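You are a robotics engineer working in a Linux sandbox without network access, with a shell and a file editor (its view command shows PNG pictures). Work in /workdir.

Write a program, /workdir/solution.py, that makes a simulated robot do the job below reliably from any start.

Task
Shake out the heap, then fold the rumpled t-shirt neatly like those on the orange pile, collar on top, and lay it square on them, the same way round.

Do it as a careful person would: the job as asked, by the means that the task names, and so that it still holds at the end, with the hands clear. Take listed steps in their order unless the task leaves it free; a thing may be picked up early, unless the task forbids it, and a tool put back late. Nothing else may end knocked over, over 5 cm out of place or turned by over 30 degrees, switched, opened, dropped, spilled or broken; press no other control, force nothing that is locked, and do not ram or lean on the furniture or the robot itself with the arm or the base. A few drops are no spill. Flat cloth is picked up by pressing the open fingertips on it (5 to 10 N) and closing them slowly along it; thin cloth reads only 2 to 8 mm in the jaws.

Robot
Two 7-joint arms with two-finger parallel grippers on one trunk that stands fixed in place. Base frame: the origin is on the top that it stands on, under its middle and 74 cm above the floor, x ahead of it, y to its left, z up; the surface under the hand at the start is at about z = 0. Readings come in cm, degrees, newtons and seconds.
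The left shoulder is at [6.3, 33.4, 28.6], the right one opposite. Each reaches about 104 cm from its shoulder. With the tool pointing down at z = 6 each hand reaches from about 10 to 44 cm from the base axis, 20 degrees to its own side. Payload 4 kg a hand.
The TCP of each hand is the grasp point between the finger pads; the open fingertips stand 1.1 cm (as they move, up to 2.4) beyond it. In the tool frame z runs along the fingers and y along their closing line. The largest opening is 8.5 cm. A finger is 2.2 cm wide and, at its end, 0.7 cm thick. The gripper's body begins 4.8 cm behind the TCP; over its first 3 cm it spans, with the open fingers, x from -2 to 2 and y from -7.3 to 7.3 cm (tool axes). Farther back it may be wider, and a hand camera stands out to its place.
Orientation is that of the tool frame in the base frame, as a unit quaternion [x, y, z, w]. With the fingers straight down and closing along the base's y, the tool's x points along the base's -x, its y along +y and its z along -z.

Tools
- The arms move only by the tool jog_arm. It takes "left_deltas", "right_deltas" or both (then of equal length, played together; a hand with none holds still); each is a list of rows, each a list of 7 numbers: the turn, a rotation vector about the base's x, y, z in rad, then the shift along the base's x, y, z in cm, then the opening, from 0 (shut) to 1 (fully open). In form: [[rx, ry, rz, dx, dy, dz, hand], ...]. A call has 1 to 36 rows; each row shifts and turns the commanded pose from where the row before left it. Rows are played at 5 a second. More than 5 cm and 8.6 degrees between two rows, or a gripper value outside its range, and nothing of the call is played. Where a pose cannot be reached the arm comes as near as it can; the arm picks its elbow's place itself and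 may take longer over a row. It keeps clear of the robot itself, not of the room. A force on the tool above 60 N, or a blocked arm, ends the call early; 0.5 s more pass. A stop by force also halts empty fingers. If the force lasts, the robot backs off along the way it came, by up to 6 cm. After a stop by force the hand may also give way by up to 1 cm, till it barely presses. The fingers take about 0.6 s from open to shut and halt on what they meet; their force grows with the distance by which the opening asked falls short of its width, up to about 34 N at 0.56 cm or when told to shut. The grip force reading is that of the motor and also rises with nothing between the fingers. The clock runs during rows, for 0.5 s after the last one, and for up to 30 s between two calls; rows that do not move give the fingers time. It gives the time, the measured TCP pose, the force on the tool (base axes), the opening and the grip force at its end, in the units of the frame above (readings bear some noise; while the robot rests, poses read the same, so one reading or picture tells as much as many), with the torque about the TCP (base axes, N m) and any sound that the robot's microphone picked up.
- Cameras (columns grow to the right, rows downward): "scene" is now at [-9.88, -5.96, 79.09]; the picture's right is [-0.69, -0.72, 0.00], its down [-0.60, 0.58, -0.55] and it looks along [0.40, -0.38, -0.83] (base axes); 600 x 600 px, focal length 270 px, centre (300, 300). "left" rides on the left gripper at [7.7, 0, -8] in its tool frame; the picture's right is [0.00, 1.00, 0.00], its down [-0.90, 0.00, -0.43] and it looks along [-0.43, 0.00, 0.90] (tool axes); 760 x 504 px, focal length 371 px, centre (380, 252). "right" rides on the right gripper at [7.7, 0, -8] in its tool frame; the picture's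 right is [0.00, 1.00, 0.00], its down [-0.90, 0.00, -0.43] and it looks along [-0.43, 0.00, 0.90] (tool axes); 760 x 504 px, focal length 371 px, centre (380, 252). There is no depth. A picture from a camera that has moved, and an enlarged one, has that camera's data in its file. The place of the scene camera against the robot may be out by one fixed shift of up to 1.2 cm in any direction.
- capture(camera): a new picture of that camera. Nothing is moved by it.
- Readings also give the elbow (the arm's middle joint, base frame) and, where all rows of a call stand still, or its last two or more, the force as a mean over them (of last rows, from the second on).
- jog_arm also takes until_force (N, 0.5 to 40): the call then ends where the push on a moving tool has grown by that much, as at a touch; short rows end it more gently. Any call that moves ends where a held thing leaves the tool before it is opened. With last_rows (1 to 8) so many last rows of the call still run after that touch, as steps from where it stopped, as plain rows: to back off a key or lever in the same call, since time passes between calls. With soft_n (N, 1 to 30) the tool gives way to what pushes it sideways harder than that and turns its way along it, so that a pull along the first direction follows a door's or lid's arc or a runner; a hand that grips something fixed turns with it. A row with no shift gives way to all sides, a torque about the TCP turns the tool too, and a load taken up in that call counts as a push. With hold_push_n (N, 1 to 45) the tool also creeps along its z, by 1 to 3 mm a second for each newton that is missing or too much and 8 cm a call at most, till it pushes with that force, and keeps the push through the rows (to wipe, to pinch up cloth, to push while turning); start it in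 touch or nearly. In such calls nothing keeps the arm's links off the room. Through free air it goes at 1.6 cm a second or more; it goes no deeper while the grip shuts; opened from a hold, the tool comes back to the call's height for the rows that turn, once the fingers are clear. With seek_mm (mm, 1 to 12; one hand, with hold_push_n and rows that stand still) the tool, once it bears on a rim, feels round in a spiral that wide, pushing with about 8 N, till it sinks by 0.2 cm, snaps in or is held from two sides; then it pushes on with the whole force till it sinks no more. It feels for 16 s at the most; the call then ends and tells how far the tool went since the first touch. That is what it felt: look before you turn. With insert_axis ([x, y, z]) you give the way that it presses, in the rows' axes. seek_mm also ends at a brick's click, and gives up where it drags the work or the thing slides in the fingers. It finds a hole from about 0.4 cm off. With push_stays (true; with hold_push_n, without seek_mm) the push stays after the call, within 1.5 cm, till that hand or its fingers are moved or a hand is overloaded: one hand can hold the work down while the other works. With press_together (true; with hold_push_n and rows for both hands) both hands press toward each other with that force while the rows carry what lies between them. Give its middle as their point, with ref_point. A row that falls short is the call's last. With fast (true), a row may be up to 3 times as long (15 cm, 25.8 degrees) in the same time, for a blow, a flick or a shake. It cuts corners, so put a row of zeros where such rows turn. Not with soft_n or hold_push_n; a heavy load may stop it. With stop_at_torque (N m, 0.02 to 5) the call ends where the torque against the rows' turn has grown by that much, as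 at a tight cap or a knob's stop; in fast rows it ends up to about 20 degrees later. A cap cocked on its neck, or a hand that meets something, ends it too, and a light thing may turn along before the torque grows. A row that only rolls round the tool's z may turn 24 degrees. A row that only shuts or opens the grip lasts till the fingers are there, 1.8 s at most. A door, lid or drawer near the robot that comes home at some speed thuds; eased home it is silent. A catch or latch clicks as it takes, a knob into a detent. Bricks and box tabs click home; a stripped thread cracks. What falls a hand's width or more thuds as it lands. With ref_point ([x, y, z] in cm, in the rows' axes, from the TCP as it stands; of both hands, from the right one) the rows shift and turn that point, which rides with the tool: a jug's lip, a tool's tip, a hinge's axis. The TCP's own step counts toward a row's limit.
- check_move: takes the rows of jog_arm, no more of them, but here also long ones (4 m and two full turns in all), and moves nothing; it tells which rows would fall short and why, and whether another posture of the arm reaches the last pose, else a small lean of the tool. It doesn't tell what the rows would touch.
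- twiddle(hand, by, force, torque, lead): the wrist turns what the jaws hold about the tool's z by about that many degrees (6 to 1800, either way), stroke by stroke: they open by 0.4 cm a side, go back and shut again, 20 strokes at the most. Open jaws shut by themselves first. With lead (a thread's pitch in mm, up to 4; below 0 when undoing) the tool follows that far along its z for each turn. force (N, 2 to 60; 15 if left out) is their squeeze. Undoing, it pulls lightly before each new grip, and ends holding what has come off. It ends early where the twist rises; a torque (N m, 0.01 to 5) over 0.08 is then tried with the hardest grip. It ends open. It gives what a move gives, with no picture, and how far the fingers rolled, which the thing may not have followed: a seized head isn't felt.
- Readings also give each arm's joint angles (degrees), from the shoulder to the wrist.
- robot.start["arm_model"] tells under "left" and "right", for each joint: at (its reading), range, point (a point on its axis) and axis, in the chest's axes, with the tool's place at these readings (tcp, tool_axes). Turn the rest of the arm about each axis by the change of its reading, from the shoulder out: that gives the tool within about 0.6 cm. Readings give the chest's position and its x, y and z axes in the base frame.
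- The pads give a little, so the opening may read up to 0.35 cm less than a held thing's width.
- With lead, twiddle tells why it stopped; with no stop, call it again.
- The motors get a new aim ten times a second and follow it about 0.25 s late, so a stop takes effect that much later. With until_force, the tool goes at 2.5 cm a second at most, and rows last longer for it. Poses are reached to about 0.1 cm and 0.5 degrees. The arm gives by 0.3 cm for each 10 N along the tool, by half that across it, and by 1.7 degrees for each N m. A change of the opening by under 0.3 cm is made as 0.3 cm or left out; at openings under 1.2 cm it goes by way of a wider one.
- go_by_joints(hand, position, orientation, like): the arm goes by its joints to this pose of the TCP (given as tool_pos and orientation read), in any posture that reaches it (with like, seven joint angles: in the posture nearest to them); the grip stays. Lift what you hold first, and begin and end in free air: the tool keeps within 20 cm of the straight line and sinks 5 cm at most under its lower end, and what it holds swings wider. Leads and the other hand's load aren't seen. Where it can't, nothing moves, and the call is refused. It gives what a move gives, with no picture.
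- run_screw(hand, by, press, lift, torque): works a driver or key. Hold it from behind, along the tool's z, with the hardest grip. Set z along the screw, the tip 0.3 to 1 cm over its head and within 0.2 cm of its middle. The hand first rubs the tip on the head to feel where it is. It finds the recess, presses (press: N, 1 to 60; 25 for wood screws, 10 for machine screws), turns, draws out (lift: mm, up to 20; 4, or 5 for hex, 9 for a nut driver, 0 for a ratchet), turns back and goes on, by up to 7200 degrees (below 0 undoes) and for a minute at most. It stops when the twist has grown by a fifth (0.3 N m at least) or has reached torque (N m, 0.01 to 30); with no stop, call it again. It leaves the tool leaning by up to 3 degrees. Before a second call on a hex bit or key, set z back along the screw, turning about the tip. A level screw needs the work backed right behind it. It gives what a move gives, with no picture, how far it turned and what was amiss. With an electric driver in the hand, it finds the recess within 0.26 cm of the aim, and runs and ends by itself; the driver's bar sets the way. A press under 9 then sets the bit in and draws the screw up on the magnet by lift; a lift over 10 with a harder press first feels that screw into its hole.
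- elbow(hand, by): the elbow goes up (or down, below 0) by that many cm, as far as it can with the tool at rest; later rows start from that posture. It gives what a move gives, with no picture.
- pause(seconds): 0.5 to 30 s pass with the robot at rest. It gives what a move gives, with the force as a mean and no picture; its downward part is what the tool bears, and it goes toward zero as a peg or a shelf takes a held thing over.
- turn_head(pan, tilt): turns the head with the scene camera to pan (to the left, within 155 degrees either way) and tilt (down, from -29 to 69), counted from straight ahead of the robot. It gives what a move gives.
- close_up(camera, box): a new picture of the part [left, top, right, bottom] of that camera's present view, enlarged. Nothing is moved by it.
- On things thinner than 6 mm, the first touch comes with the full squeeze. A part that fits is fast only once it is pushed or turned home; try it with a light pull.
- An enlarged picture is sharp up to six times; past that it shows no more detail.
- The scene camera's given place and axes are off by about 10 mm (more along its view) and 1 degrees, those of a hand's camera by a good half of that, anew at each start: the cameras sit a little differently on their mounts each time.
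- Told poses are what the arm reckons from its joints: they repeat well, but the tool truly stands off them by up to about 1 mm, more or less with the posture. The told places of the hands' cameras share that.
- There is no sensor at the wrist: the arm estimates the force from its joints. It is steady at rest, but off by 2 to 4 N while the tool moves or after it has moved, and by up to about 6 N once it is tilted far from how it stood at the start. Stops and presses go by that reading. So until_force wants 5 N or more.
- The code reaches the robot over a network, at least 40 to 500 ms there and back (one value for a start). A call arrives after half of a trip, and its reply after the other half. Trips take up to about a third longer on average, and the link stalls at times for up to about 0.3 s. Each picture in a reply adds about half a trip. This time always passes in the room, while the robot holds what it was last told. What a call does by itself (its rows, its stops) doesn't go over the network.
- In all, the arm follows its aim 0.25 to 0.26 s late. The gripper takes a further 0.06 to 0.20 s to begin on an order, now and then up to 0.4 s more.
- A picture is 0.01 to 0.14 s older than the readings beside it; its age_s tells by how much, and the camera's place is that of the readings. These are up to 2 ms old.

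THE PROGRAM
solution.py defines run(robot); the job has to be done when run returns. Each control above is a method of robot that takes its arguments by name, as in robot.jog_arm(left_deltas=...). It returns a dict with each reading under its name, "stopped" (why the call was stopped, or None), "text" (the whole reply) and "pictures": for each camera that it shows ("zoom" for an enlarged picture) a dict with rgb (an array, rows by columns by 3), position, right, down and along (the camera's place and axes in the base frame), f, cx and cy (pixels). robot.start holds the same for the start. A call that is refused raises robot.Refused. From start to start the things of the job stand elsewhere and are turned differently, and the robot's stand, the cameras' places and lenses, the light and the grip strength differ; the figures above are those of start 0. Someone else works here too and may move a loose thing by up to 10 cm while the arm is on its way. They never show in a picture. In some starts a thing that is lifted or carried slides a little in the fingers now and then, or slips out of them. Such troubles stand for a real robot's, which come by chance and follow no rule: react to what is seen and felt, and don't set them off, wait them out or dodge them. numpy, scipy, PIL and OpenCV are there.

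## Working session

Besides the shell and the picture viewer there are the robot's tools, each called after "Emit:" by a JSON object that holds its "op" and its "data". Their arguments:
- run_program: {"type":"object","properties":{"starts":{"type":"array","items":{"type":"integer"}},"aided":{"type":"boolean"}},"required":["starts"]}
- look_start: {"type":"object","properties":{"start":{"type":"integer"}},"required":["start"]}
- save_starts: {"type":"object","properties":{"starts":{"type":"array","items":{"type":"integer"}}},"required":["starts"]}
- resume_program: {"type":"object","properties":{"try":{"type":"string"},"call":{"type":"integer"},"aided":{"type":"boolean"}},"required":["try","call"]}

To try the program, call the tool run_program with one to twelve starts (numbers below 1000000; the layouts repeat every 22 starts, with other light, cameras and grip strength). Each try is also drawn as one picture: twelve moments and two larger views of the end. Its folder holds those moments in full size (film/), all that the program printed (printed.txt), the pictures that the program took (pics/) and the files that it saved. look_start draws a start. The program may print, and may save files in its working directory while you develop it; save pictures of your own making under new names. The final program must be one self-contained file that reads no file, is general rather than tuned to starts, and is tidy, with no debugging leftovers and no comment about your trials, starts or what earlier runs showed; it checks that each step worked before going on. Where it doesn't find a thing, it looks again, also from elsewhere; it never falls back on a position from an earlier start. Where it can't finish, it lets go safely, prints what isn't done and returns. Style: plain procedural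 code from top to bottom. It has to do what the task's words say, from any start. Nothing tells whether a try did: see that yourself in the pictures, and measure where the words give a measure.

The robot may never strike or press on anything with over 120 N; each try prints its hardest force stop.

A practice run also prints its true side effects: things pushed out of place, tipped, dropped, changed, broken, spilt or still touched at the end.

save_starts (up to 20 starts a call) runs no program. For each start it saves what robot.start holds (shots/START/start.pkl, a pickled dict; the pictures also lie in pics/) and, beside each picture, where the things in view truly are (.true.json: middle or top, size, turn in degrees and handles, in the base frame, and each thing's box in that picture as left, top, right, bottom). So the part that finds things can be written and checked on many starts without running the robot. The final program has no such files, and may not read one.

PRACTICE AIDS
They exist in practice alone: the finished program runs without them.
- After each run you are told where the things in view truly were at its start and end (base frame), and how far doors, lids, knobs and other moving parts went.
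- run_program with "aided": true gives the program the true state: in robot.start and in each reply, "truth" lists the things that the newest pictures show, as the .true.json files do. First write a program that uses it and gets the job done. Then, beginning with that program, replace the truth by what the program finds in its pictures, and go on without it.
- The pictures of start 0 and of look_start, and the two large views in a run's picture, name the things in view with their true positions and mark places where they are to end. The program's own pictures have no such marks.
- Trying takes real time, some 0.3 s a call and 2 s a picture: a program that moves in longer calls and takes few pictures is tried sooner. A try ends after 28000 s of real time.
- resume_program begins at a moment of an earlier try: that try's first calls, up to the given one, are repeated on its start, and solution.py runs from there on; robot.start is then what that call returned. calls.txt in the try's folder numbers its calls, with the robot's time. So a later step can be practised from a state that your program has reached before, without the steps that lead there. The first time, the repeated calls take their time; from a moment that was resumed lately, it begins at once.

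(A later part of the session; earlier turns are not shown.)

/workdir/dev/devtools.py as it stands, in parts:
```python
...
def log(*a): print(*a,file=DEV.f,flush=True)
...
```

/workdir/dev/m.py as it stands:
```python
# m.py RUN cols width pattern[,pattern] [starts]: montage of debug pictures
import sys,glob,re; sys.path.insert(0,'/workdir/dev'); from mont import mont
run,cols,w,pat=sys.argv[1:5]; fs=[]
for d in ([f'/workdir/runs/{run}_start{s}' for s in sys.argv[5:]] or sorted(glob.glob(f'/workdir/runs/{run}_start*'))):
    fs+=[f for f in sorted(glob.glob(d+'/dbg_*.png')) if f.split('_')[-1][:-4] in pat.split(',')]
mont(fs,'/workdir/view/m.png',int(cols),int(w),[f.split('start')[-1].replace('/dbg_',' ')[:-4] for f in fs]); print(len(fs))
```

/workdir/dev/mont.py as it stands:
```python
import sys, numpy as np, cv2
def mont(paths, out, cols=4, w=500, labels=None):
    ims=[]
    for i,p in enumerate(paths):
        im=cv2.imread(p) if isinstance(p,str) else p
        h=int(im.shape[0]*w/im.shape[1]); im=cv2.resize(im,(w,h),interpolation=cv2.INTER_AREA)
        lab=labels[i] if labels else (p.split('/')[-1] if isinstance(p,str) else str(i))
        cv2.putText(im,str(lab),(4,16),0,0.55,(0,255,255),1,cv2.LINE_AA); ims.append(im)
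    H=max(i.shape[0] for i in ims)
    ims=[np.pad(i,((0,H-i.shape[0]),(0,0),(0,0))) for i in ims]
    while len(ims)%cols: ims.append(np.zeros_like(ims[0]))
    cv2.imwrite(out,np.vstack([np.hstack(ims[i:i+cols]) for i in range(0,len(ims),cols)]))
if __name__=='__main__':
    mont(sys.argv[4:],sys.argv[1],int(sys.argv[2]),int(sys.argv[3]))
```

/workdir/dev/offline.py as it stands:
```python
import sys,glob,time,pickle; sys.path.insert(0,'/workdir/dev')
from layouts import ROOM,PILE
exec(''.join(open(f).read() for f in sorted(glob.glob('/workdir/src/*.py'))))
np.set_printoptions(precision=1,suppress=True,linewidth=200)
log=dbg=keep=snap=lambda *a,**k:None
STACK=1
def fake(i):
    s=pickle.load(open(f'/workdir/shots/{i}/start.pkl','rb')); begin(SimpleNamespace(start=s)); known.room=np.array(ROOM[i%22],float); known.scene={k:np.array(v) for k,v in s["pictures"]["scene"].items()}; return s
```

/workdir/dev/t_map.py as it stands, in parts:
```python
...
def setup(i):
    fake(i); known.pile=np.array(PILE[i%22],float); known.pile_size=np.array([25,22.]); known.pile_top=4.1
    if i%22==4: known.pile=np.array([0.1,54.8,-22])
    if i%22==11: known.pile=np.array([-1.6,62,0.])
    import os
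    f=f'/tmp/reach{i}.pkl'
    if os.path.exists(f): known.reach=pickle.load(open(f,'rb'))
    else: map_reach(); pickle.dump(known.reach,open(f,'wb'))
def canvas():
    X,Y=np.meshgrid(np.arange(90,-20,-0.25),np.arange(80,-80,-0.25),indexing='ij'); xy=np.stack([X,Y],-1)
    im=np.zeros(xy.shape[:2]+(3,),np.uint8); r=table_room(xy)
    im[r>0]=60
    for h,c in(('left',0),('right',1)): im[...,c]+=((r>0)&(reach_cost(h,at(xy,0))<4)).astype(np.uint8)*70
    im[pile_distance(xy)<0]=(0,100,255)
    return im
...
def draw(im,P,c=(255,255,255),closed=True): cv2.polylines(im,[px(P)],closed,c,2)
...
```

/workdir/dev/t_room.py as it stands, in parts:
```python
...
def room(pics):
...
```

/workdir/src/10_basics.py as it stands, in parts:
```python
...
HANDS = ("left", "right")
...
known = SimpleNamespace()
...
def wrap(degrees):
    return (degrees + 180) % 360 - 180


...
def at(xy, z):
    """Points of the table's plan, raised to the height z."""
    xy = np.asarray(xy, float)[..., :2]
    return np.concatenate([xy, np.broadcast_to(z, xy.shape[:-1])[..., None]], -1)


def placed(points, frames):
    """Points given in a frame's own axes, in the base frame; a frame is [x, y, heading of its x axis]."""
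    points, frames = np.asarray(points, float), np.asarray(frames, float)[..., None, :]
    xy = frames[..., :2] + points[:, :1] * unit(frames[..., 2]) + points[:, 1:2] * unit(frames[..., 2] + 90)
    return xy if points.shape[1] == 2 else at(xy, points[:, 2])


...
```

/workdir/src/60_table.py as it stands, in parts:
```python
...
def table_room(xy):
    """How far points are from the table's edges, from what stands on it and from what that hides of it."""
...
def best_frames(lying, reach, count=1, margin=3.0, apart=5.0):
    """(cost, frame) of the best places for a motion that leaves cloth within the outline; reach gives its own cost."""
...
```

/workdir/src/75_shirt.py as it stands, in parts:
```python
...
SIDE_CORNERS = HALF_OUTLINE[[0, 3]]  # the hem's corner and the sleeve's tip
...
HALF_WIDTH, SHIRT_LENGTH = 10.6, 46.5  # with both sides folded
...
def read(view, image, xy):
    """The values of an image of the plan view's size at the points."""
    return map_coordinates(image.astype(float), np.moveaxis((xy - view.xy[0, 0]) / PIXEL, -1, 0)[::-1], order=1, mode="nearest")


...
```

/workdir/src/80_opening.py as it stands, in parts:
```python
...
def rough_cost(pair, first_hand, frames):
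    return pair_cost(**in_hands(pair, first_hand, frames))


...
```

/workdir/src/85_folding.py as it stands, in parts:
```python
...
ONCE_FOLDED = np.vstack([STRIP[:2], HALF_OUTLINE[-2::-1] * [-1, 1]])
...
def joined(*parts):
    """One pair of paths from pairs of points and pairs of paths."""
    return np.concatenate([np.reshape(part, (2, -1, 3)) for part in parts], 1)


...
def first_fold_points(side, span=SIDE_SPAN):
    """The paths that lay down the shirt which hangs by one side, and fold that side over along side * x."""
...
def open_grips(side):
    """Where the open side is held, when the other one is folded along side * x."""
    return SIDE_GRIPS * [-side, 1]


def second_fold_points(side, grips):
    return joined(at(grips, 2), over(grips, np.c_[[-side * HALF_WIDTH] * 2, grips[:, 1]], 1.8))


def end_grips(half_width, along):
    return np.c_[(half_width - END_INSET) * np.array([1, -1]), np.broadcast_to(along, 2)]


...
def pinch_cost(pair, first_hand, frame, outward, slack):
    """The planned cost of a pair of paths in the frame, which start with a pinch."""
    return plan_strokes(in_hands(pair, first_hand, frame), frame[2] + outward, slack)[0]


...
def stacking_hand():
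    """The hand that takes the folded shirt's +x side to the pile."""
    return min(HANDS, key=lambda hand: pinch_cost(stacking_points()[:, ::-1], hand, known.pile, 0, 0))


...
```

View /workdir/view/m.png

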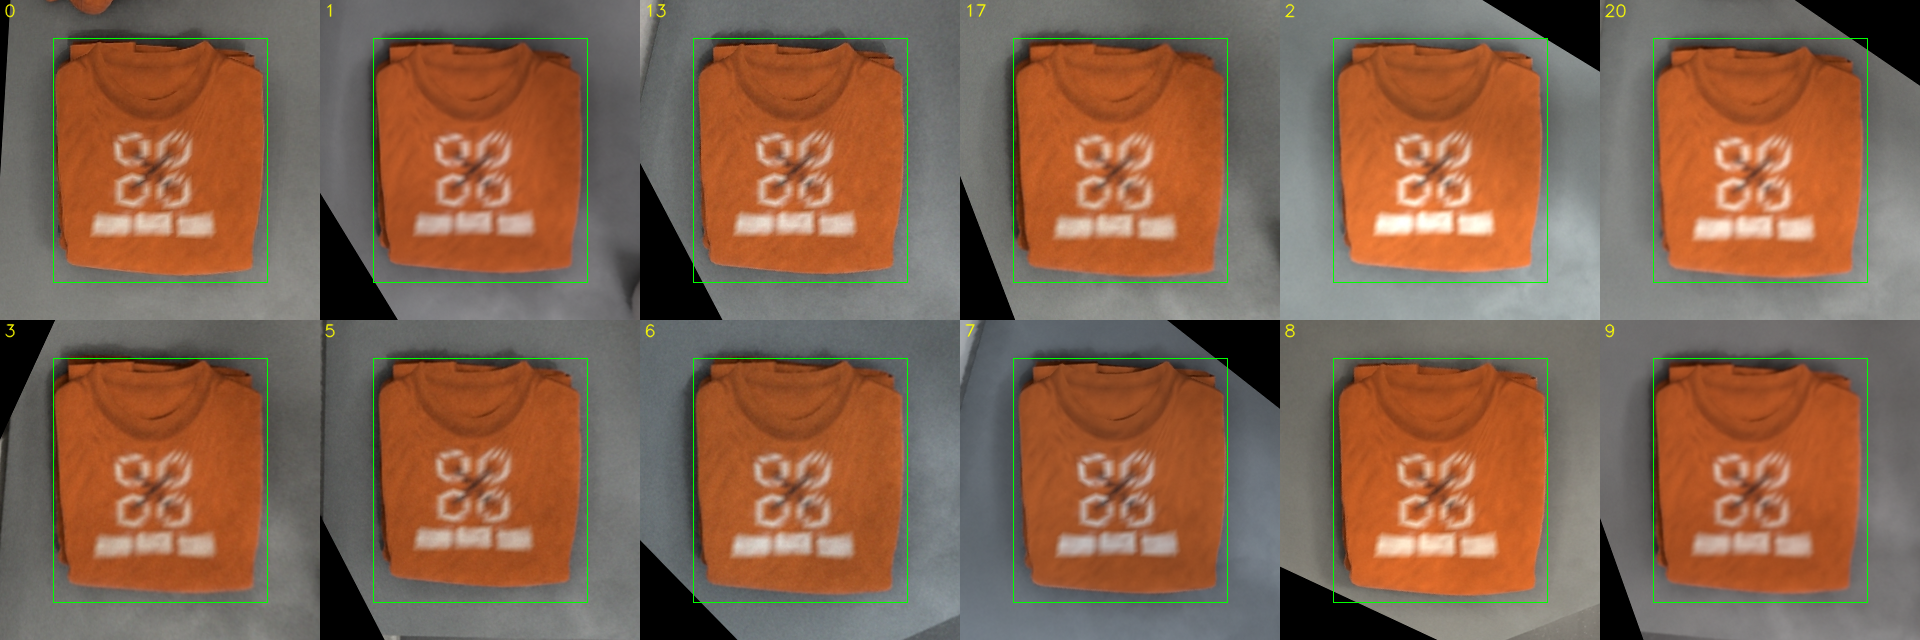

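```bash
cd /workdir; cat > /tmp/b.py <<'E'
exec(open('/workdir/dev/t_map.py').read().split("\nif __name__")[0])
def places(side,hem_hand):
    laying=first_fold_points(side)[:, [-1, 5, 3, 1]]
    second=second_fold_points(side, open_grips(side))[:, [0, 2, -1]]
    lifting=joined(*[at(end_grips(HALF_WIDTH, 43), z) for z in (0, 10)])
    steps=[(laying,hem_hand,0,0),(second,hem_hand,90+90*side,30),(lifting,stacking_hand(),90,15)]
    def reach(frames):
        cramped = (np.maximum(5 - table_room(placed(SIDE_CORNERS * [-side, 1], frames)), 0) ** 2).sum(-1)
        return sum(rough_cost(p,h,frames) for p,h,_,_ in steps)+cramped
    out=[]
    for cost,frame in best_frames(ONCE_FOLDED*[side,1],reach,10,4,4):
        parts=[cost-sum(rough_cost(p,h,frame) for p,h,_,_ in steps)]+[pinch_cost(p,h,frame,o,s) for p,h,o,s in steps]
        out.append((sum(parts),frame,np.round(parts)))
    return min(out,key=lambda o:o[0])
ims=[]
for I in map(int,sys.argv[1:]):
    stacking_hand.cache_clear(); setup(I); known.pile_size=np.array([23,21.])
    if abs(wrap(known.pile[2]-known.room[0]))>90: known.pile[2]+=180
    im=canvas()
    for (s,h),col in zip([(s,h) for s in(1,-1) for h in HANDS],((255,255,255),(0,255,255),(255,255,0),(255,0,255))):
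        c,f,p=places(s,h); print(I,s,h[0],round(c),f.round(),p,end=' | '); draw(im,placed(ONCE_FOLDED*[s,1],f),col)
    print(); ims.append(im)
mont(ims,'/workdir/view/m.png',3,620,sys.argv[1:])
E
time python /tmp/b.py 0 1 2 5 7 8 13 17 20
```

```text
0 1 l 163 [ 18.  19. 200.] [88. 37.  4. 33.] | 0 1 r 69 [ 16. -22. 300.] [45. 14.  6.  4.] | 0 -1 l 233 [ 13. -20. 310.] [ 64. 146.  18.   6.] | 0 -1 r 52 [ 16. -26. 330.] [10. 30.  5.  8.] | 
1 1 l 73 [ 57.  37. 130.] [32. 31.  3.  7.] | 1 1 r 81 [56. -3. 60.] [17. 15. 14. 35.] | 1 -1 l 48 [ 60.  17. 120.] [ 2. 31.  8.  7.] | 1 -1 r 85 [ 51. -15.  50.] [36. 26.  6. 17.] | 
2 1 l 100 [ 31.  49. 180.] [63. 29.  4.  4.] | 2 1 r 195 [57.  8. 70.] [ 14. 106.   8.  67.] | 2 -1 l 89 [ 61.  20. 110.] [40. 33.  9.  8.] | 2 -1 r 261 [ 32. -17.  20.] [ 39. 100.   7. 115.] | 
5 1 l 58 [ 58.  36. 120.] [16. 24.  2. 15.] | 5 1 r 62 [62.  5. 60.] [13. 31.  7. 10.] | 5 -1 l 39 [ 58.  21. 120.] [ 2. 23.  8.  7.] | 5 -1 r 65 [ 53. -11.  50.] [18. 24.  7. 16.] | 
7 1 l 131 [ 57.  45. 130.] [72. 38.  8. 13.] | 7 1 r 205 [57.  4. 50.] [ 19.  24.   7. 154.] | 7 -1 l 96 [ 60.  25. 120.] [19. 50.  9. 17.] | 7 -1 r 191 [48. -7. 40.] [95. 34. 16. 46.] | 
8 1 l 179 [ 16.  18. 210.] [97. 48.  4. 30.] | 8 1 r 70 [ 16. -22. 300.] [47. 14.  6.  4.] | 8 -1 l 102 [  7.  -3. 270.] [63. 26.  7.  6.] | 8 -1 r 52 [ 16. -26. 330.] [10. 30.  5.  8.] | 
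13 1 l 312 [ 15.  23. 220.] [  1.  29.   4. 278.] | 13 1 r 65 [60.  5. 60.] [19. 26.  8. 12.] | 13 -1 l 70 [ 59.  18. 110.] [19. 33.  8. 10.] | 13 -1 r 76 [ 47. -13.  50.] [ 9. 39.  6. 23.] | 
17 1 l 90 [ 57.  41. 130.] [49. 30.  3.  8.] | 17 1 r 325 [59. 10. 70.] [ 26. 218.   6.  75.] | 17 -1 l 58 [ 59.  18. 110.] [ 7. 33.  8. 10.] | 17 -1 r 130 [ 51. -11.  50.] [64. 29.  7. 29.] | 
20 1 l 306 [ 15.  23. 220.] [  1.  29.   5. 272.] | 20 1 r 83 [61.  2. 50.] [25. 20.  6. 32.] | 20 -1 l 57 [ 59.  18. 110.] [ 6. 33.  8. 10.] | 20 -1 r 84 [ 49. -13.  50.] [26. 32.  7. 20.] | 
real	1m9.279s
user	1m8.153s
sys	0m1.264s
```

```bash
cd /workdir; python - <<'E'
import re,glob,numpy as np
for d in sorted(glob.glob('runs/01[345]_start*')):
    out=[];n=0
    for l in open(d+'/log.txt'):
        m=re.match(r'\[(\d+) ',l); n=int(m[1]) if m else n
        if l.startswith('trail') or l.startswith('PINCH'): break
        m=re.match(r'\s+own (.*) neck (\[.*?\])',l)
        if m: out.append((n,np.array(eval(m[1])+[eval(m[2])])[:,:2].mean(0)))
    if out: print(d[5:],[(n,(p-out[0][1]).round().tolist()) for n,p in out[1:] if abs(p-out[0][1]).max()>1][:2],end='; ')
E
echo; sed -n '/^\[14 /,/FAILED/p' runs/015_start5/log.txt | cut -c1-210 | grep -v own | head -30; python dev/m.py 015 5 380 tip 5 20
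```

```text
[14 close_up {'camera': 'scene', 'box': [151, 104, 410, 363]}]
shirt area 385.125
[15 jog_arm14 t=56.4 wall=6/320] L[59.7 15.8 19.4] y-30 l9,-5 w4.4 F[ 0.8  0.4 -0.1]  
[16 jog_arm4 t=63.3 wall=132/452] L[59.6 15.9  9.1] y-30 l9,-5 w0.56 F[-0.6  0.8 -0.5]  
trail frame [ 57.2  15.  170. ]
[17 jog_arm2 t=64.7 wall=28/481] L[59.2 15.8 18.5] y-30 l9,-5 w0.56 F[ 0.6 -0.1 -0.8]  
[18 jog_arm6 t=66.8 wall=37/518] L[56.8 15.2 44.6] y-30 l9,-5 w0.56 F[ 0.9  0.5 -1.7]  
[19 jog_arm4 t=68.8 wall=38/556] L[56.9 15.2 44.6] y-30 l9,-5 w0.56 F[ 1.1  0.  -1.6]  
[20 jog_arm10 t=71.6 wall=65/621] L[24.  20.6 10.4] y-30 l-7,7 w0.56 F[ 1.   0.2 -0.2]  
[21 jog_arm7 t=74.6 wall=60/682] R[47.6 12.4 29.4] y37 l7,7 w8.53 F[ 0.7 -0.3 -0.2]  
[22 capture {'camera': 'right'}]
tip [42.6 18.5]
[23 jog_arm7 t=78.3 wall=65/754] R[42.6  7.8 31.9] y85 l0,20 w8.53 F[0.1 1.2 0.5]  
[24 capture {'camera': 'right'}]
tip [42.6 18.3]
[25 jog_arm1 t=80.8 wall=41/803] R[42.8  6.9 35.8] y84 l0,20 w8.53 F[0.3 0.7 0.7]  
[26 capture {'camera': 'right'}]
tip [42.6 18.5]
FAILED the shirt's tip was not caught ['fold_and_stack', 'retried', 'hang_by_side', 'open_heap', 'take_tip']
12Traceback (most recent call last):
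  File "<stdin>", line 4, in <module>
FileNotFoundError: [Errno 2] No such file or directory: 'runs/013_start1/log.txt'
```

View /workdir/view/m.png

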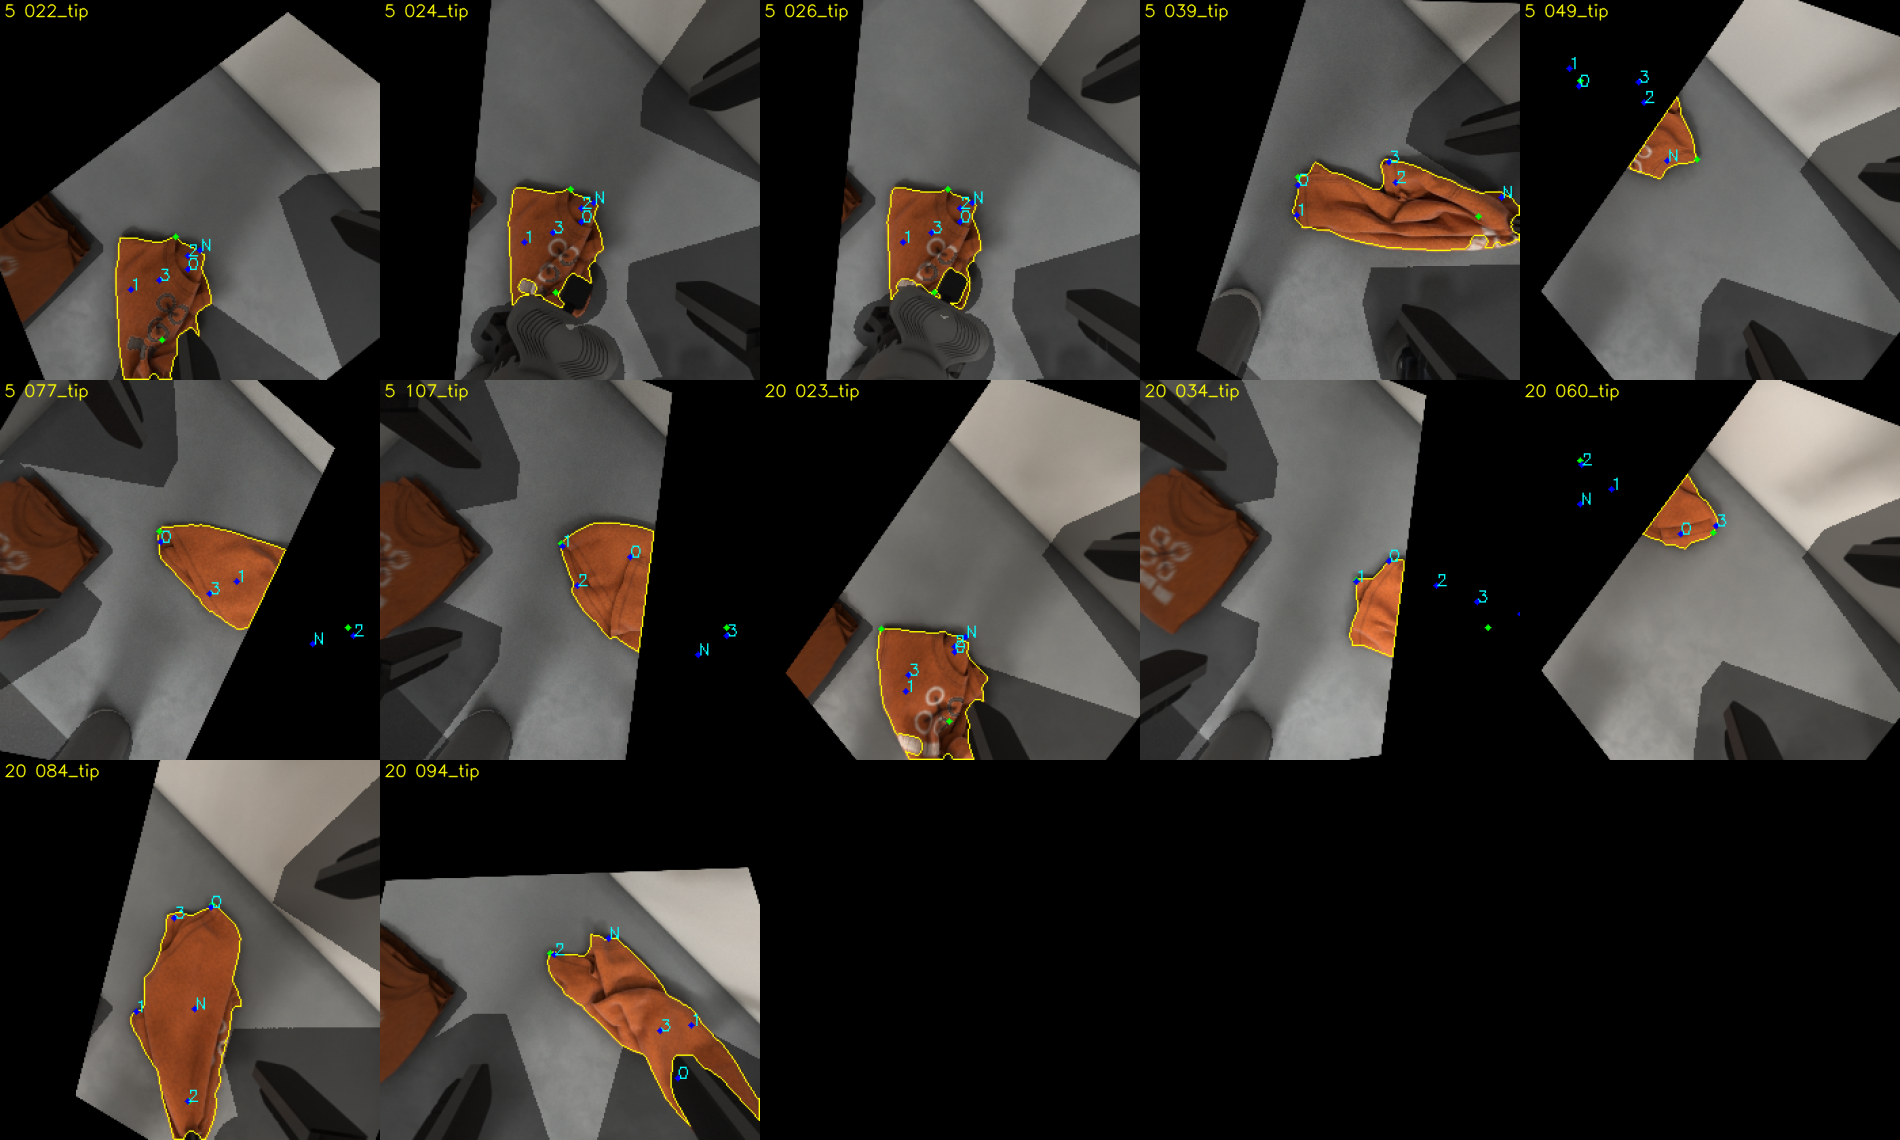

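```bash
cd /workdir; python - <<'E'
import re,glob,numpy as np,os
for d in sorted(glob.glob('runs/01[2345]_start*')):
    if not os.path.exists(d+'/log.txt'): continue
    out=[];n=0
    for l in open(d+'/log.txt'):
        m=re.match(r'\[(\d+) ',l); n=int(m[1]) if m else n
        if l.startswith('trail') or l.startswith('PINCH'): break
        m=re.match(r'\s+own (.*) neck (\[.*?\])',l)
        if m: out.append((n,np.array(eval(m[1])+[eval(m[2])])[:,:2].mean(0)))
    if out: print(d[6:].replace('_start',':'),[(n,(p-out[0][1]).round().tolist()) for n,p in out[1:] if abs(p-out[0][1]).max()>1][:2],end='; ')
E
echo; sed -n '/^\[5[6-9] /,/FAILED/p' runs/015_start20/log.txt | cut -c1-250 | grep -v own | tail -12
```

```text
14:0 []; 14:1 []; 14:13 []; 14:17 []; 14:2 []; 14:20 []; 14:3 []; 14:5 []; 14:6 []; 14:7 []; 14:8 []; 14:9 []; 15:0 []; 15:1 []; 15:13 []; 15:17 []; 15:2 []; 15:20 []; 15:3 []; 15:5 []; 15:6 []; 15:7 []; 15:8 []; 15:9 []; 
      ELBOW left off by 11 [23.6, 30.3, 48.7, 87.8, -55.1, 66.8, 10.8]
[59 jog_arm4 t=158.7 wall=22/1787] R[41.  -0.7 29.4] y53 l7,7 w8.53 F[-0.2  1.3 -0.6]  
[60 capture {'camera': 'right'}]
tip [51.4  2.1]
[61 jog_arm12 t=162.3 wall=44/1833] R[52.   3.7 10.5] y147 l8,-5 w3.52 F[ 0.5  0.4 -0.7]  
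[62 jog_arm2 t=163.6 wall=17/1851] R[51.9  3.6  3.1] y147 l8,-5 w3.52 F[1.4 1.5 1.2]  
[63 jog_arm14 t=167.0 wall=56/1907] R[53.   5.   2.9] y147 l8,-5 w0.28 F[-2.5 -1.5  9.5]  
PINCH [0.28]
spread 22.57577621823902 [52.9 -1.  40. ] 1 23.312689140761947
[64 jog_arm1 t=168.5 wall=25/1932] L[63.7 27.5 29.3] y29 l21,-21 w0.33 F[ 2.  -0.2 -1. ] R[53.1  4.9  5.4] y147 l4,-3 w0.25 F[-0.3  0.8  0.5]  
      ELBOW left off by 10 [24.0, 29.7, 49.0, 86.8, -54.1, 67.6, 9.2]
FAILED an arm would come too near something ['fold_and_stack', 'retried', 'hang_by_side', 'shake_out', 'spread', 'carry', 'follow', 'play', 'safe_rows']
```

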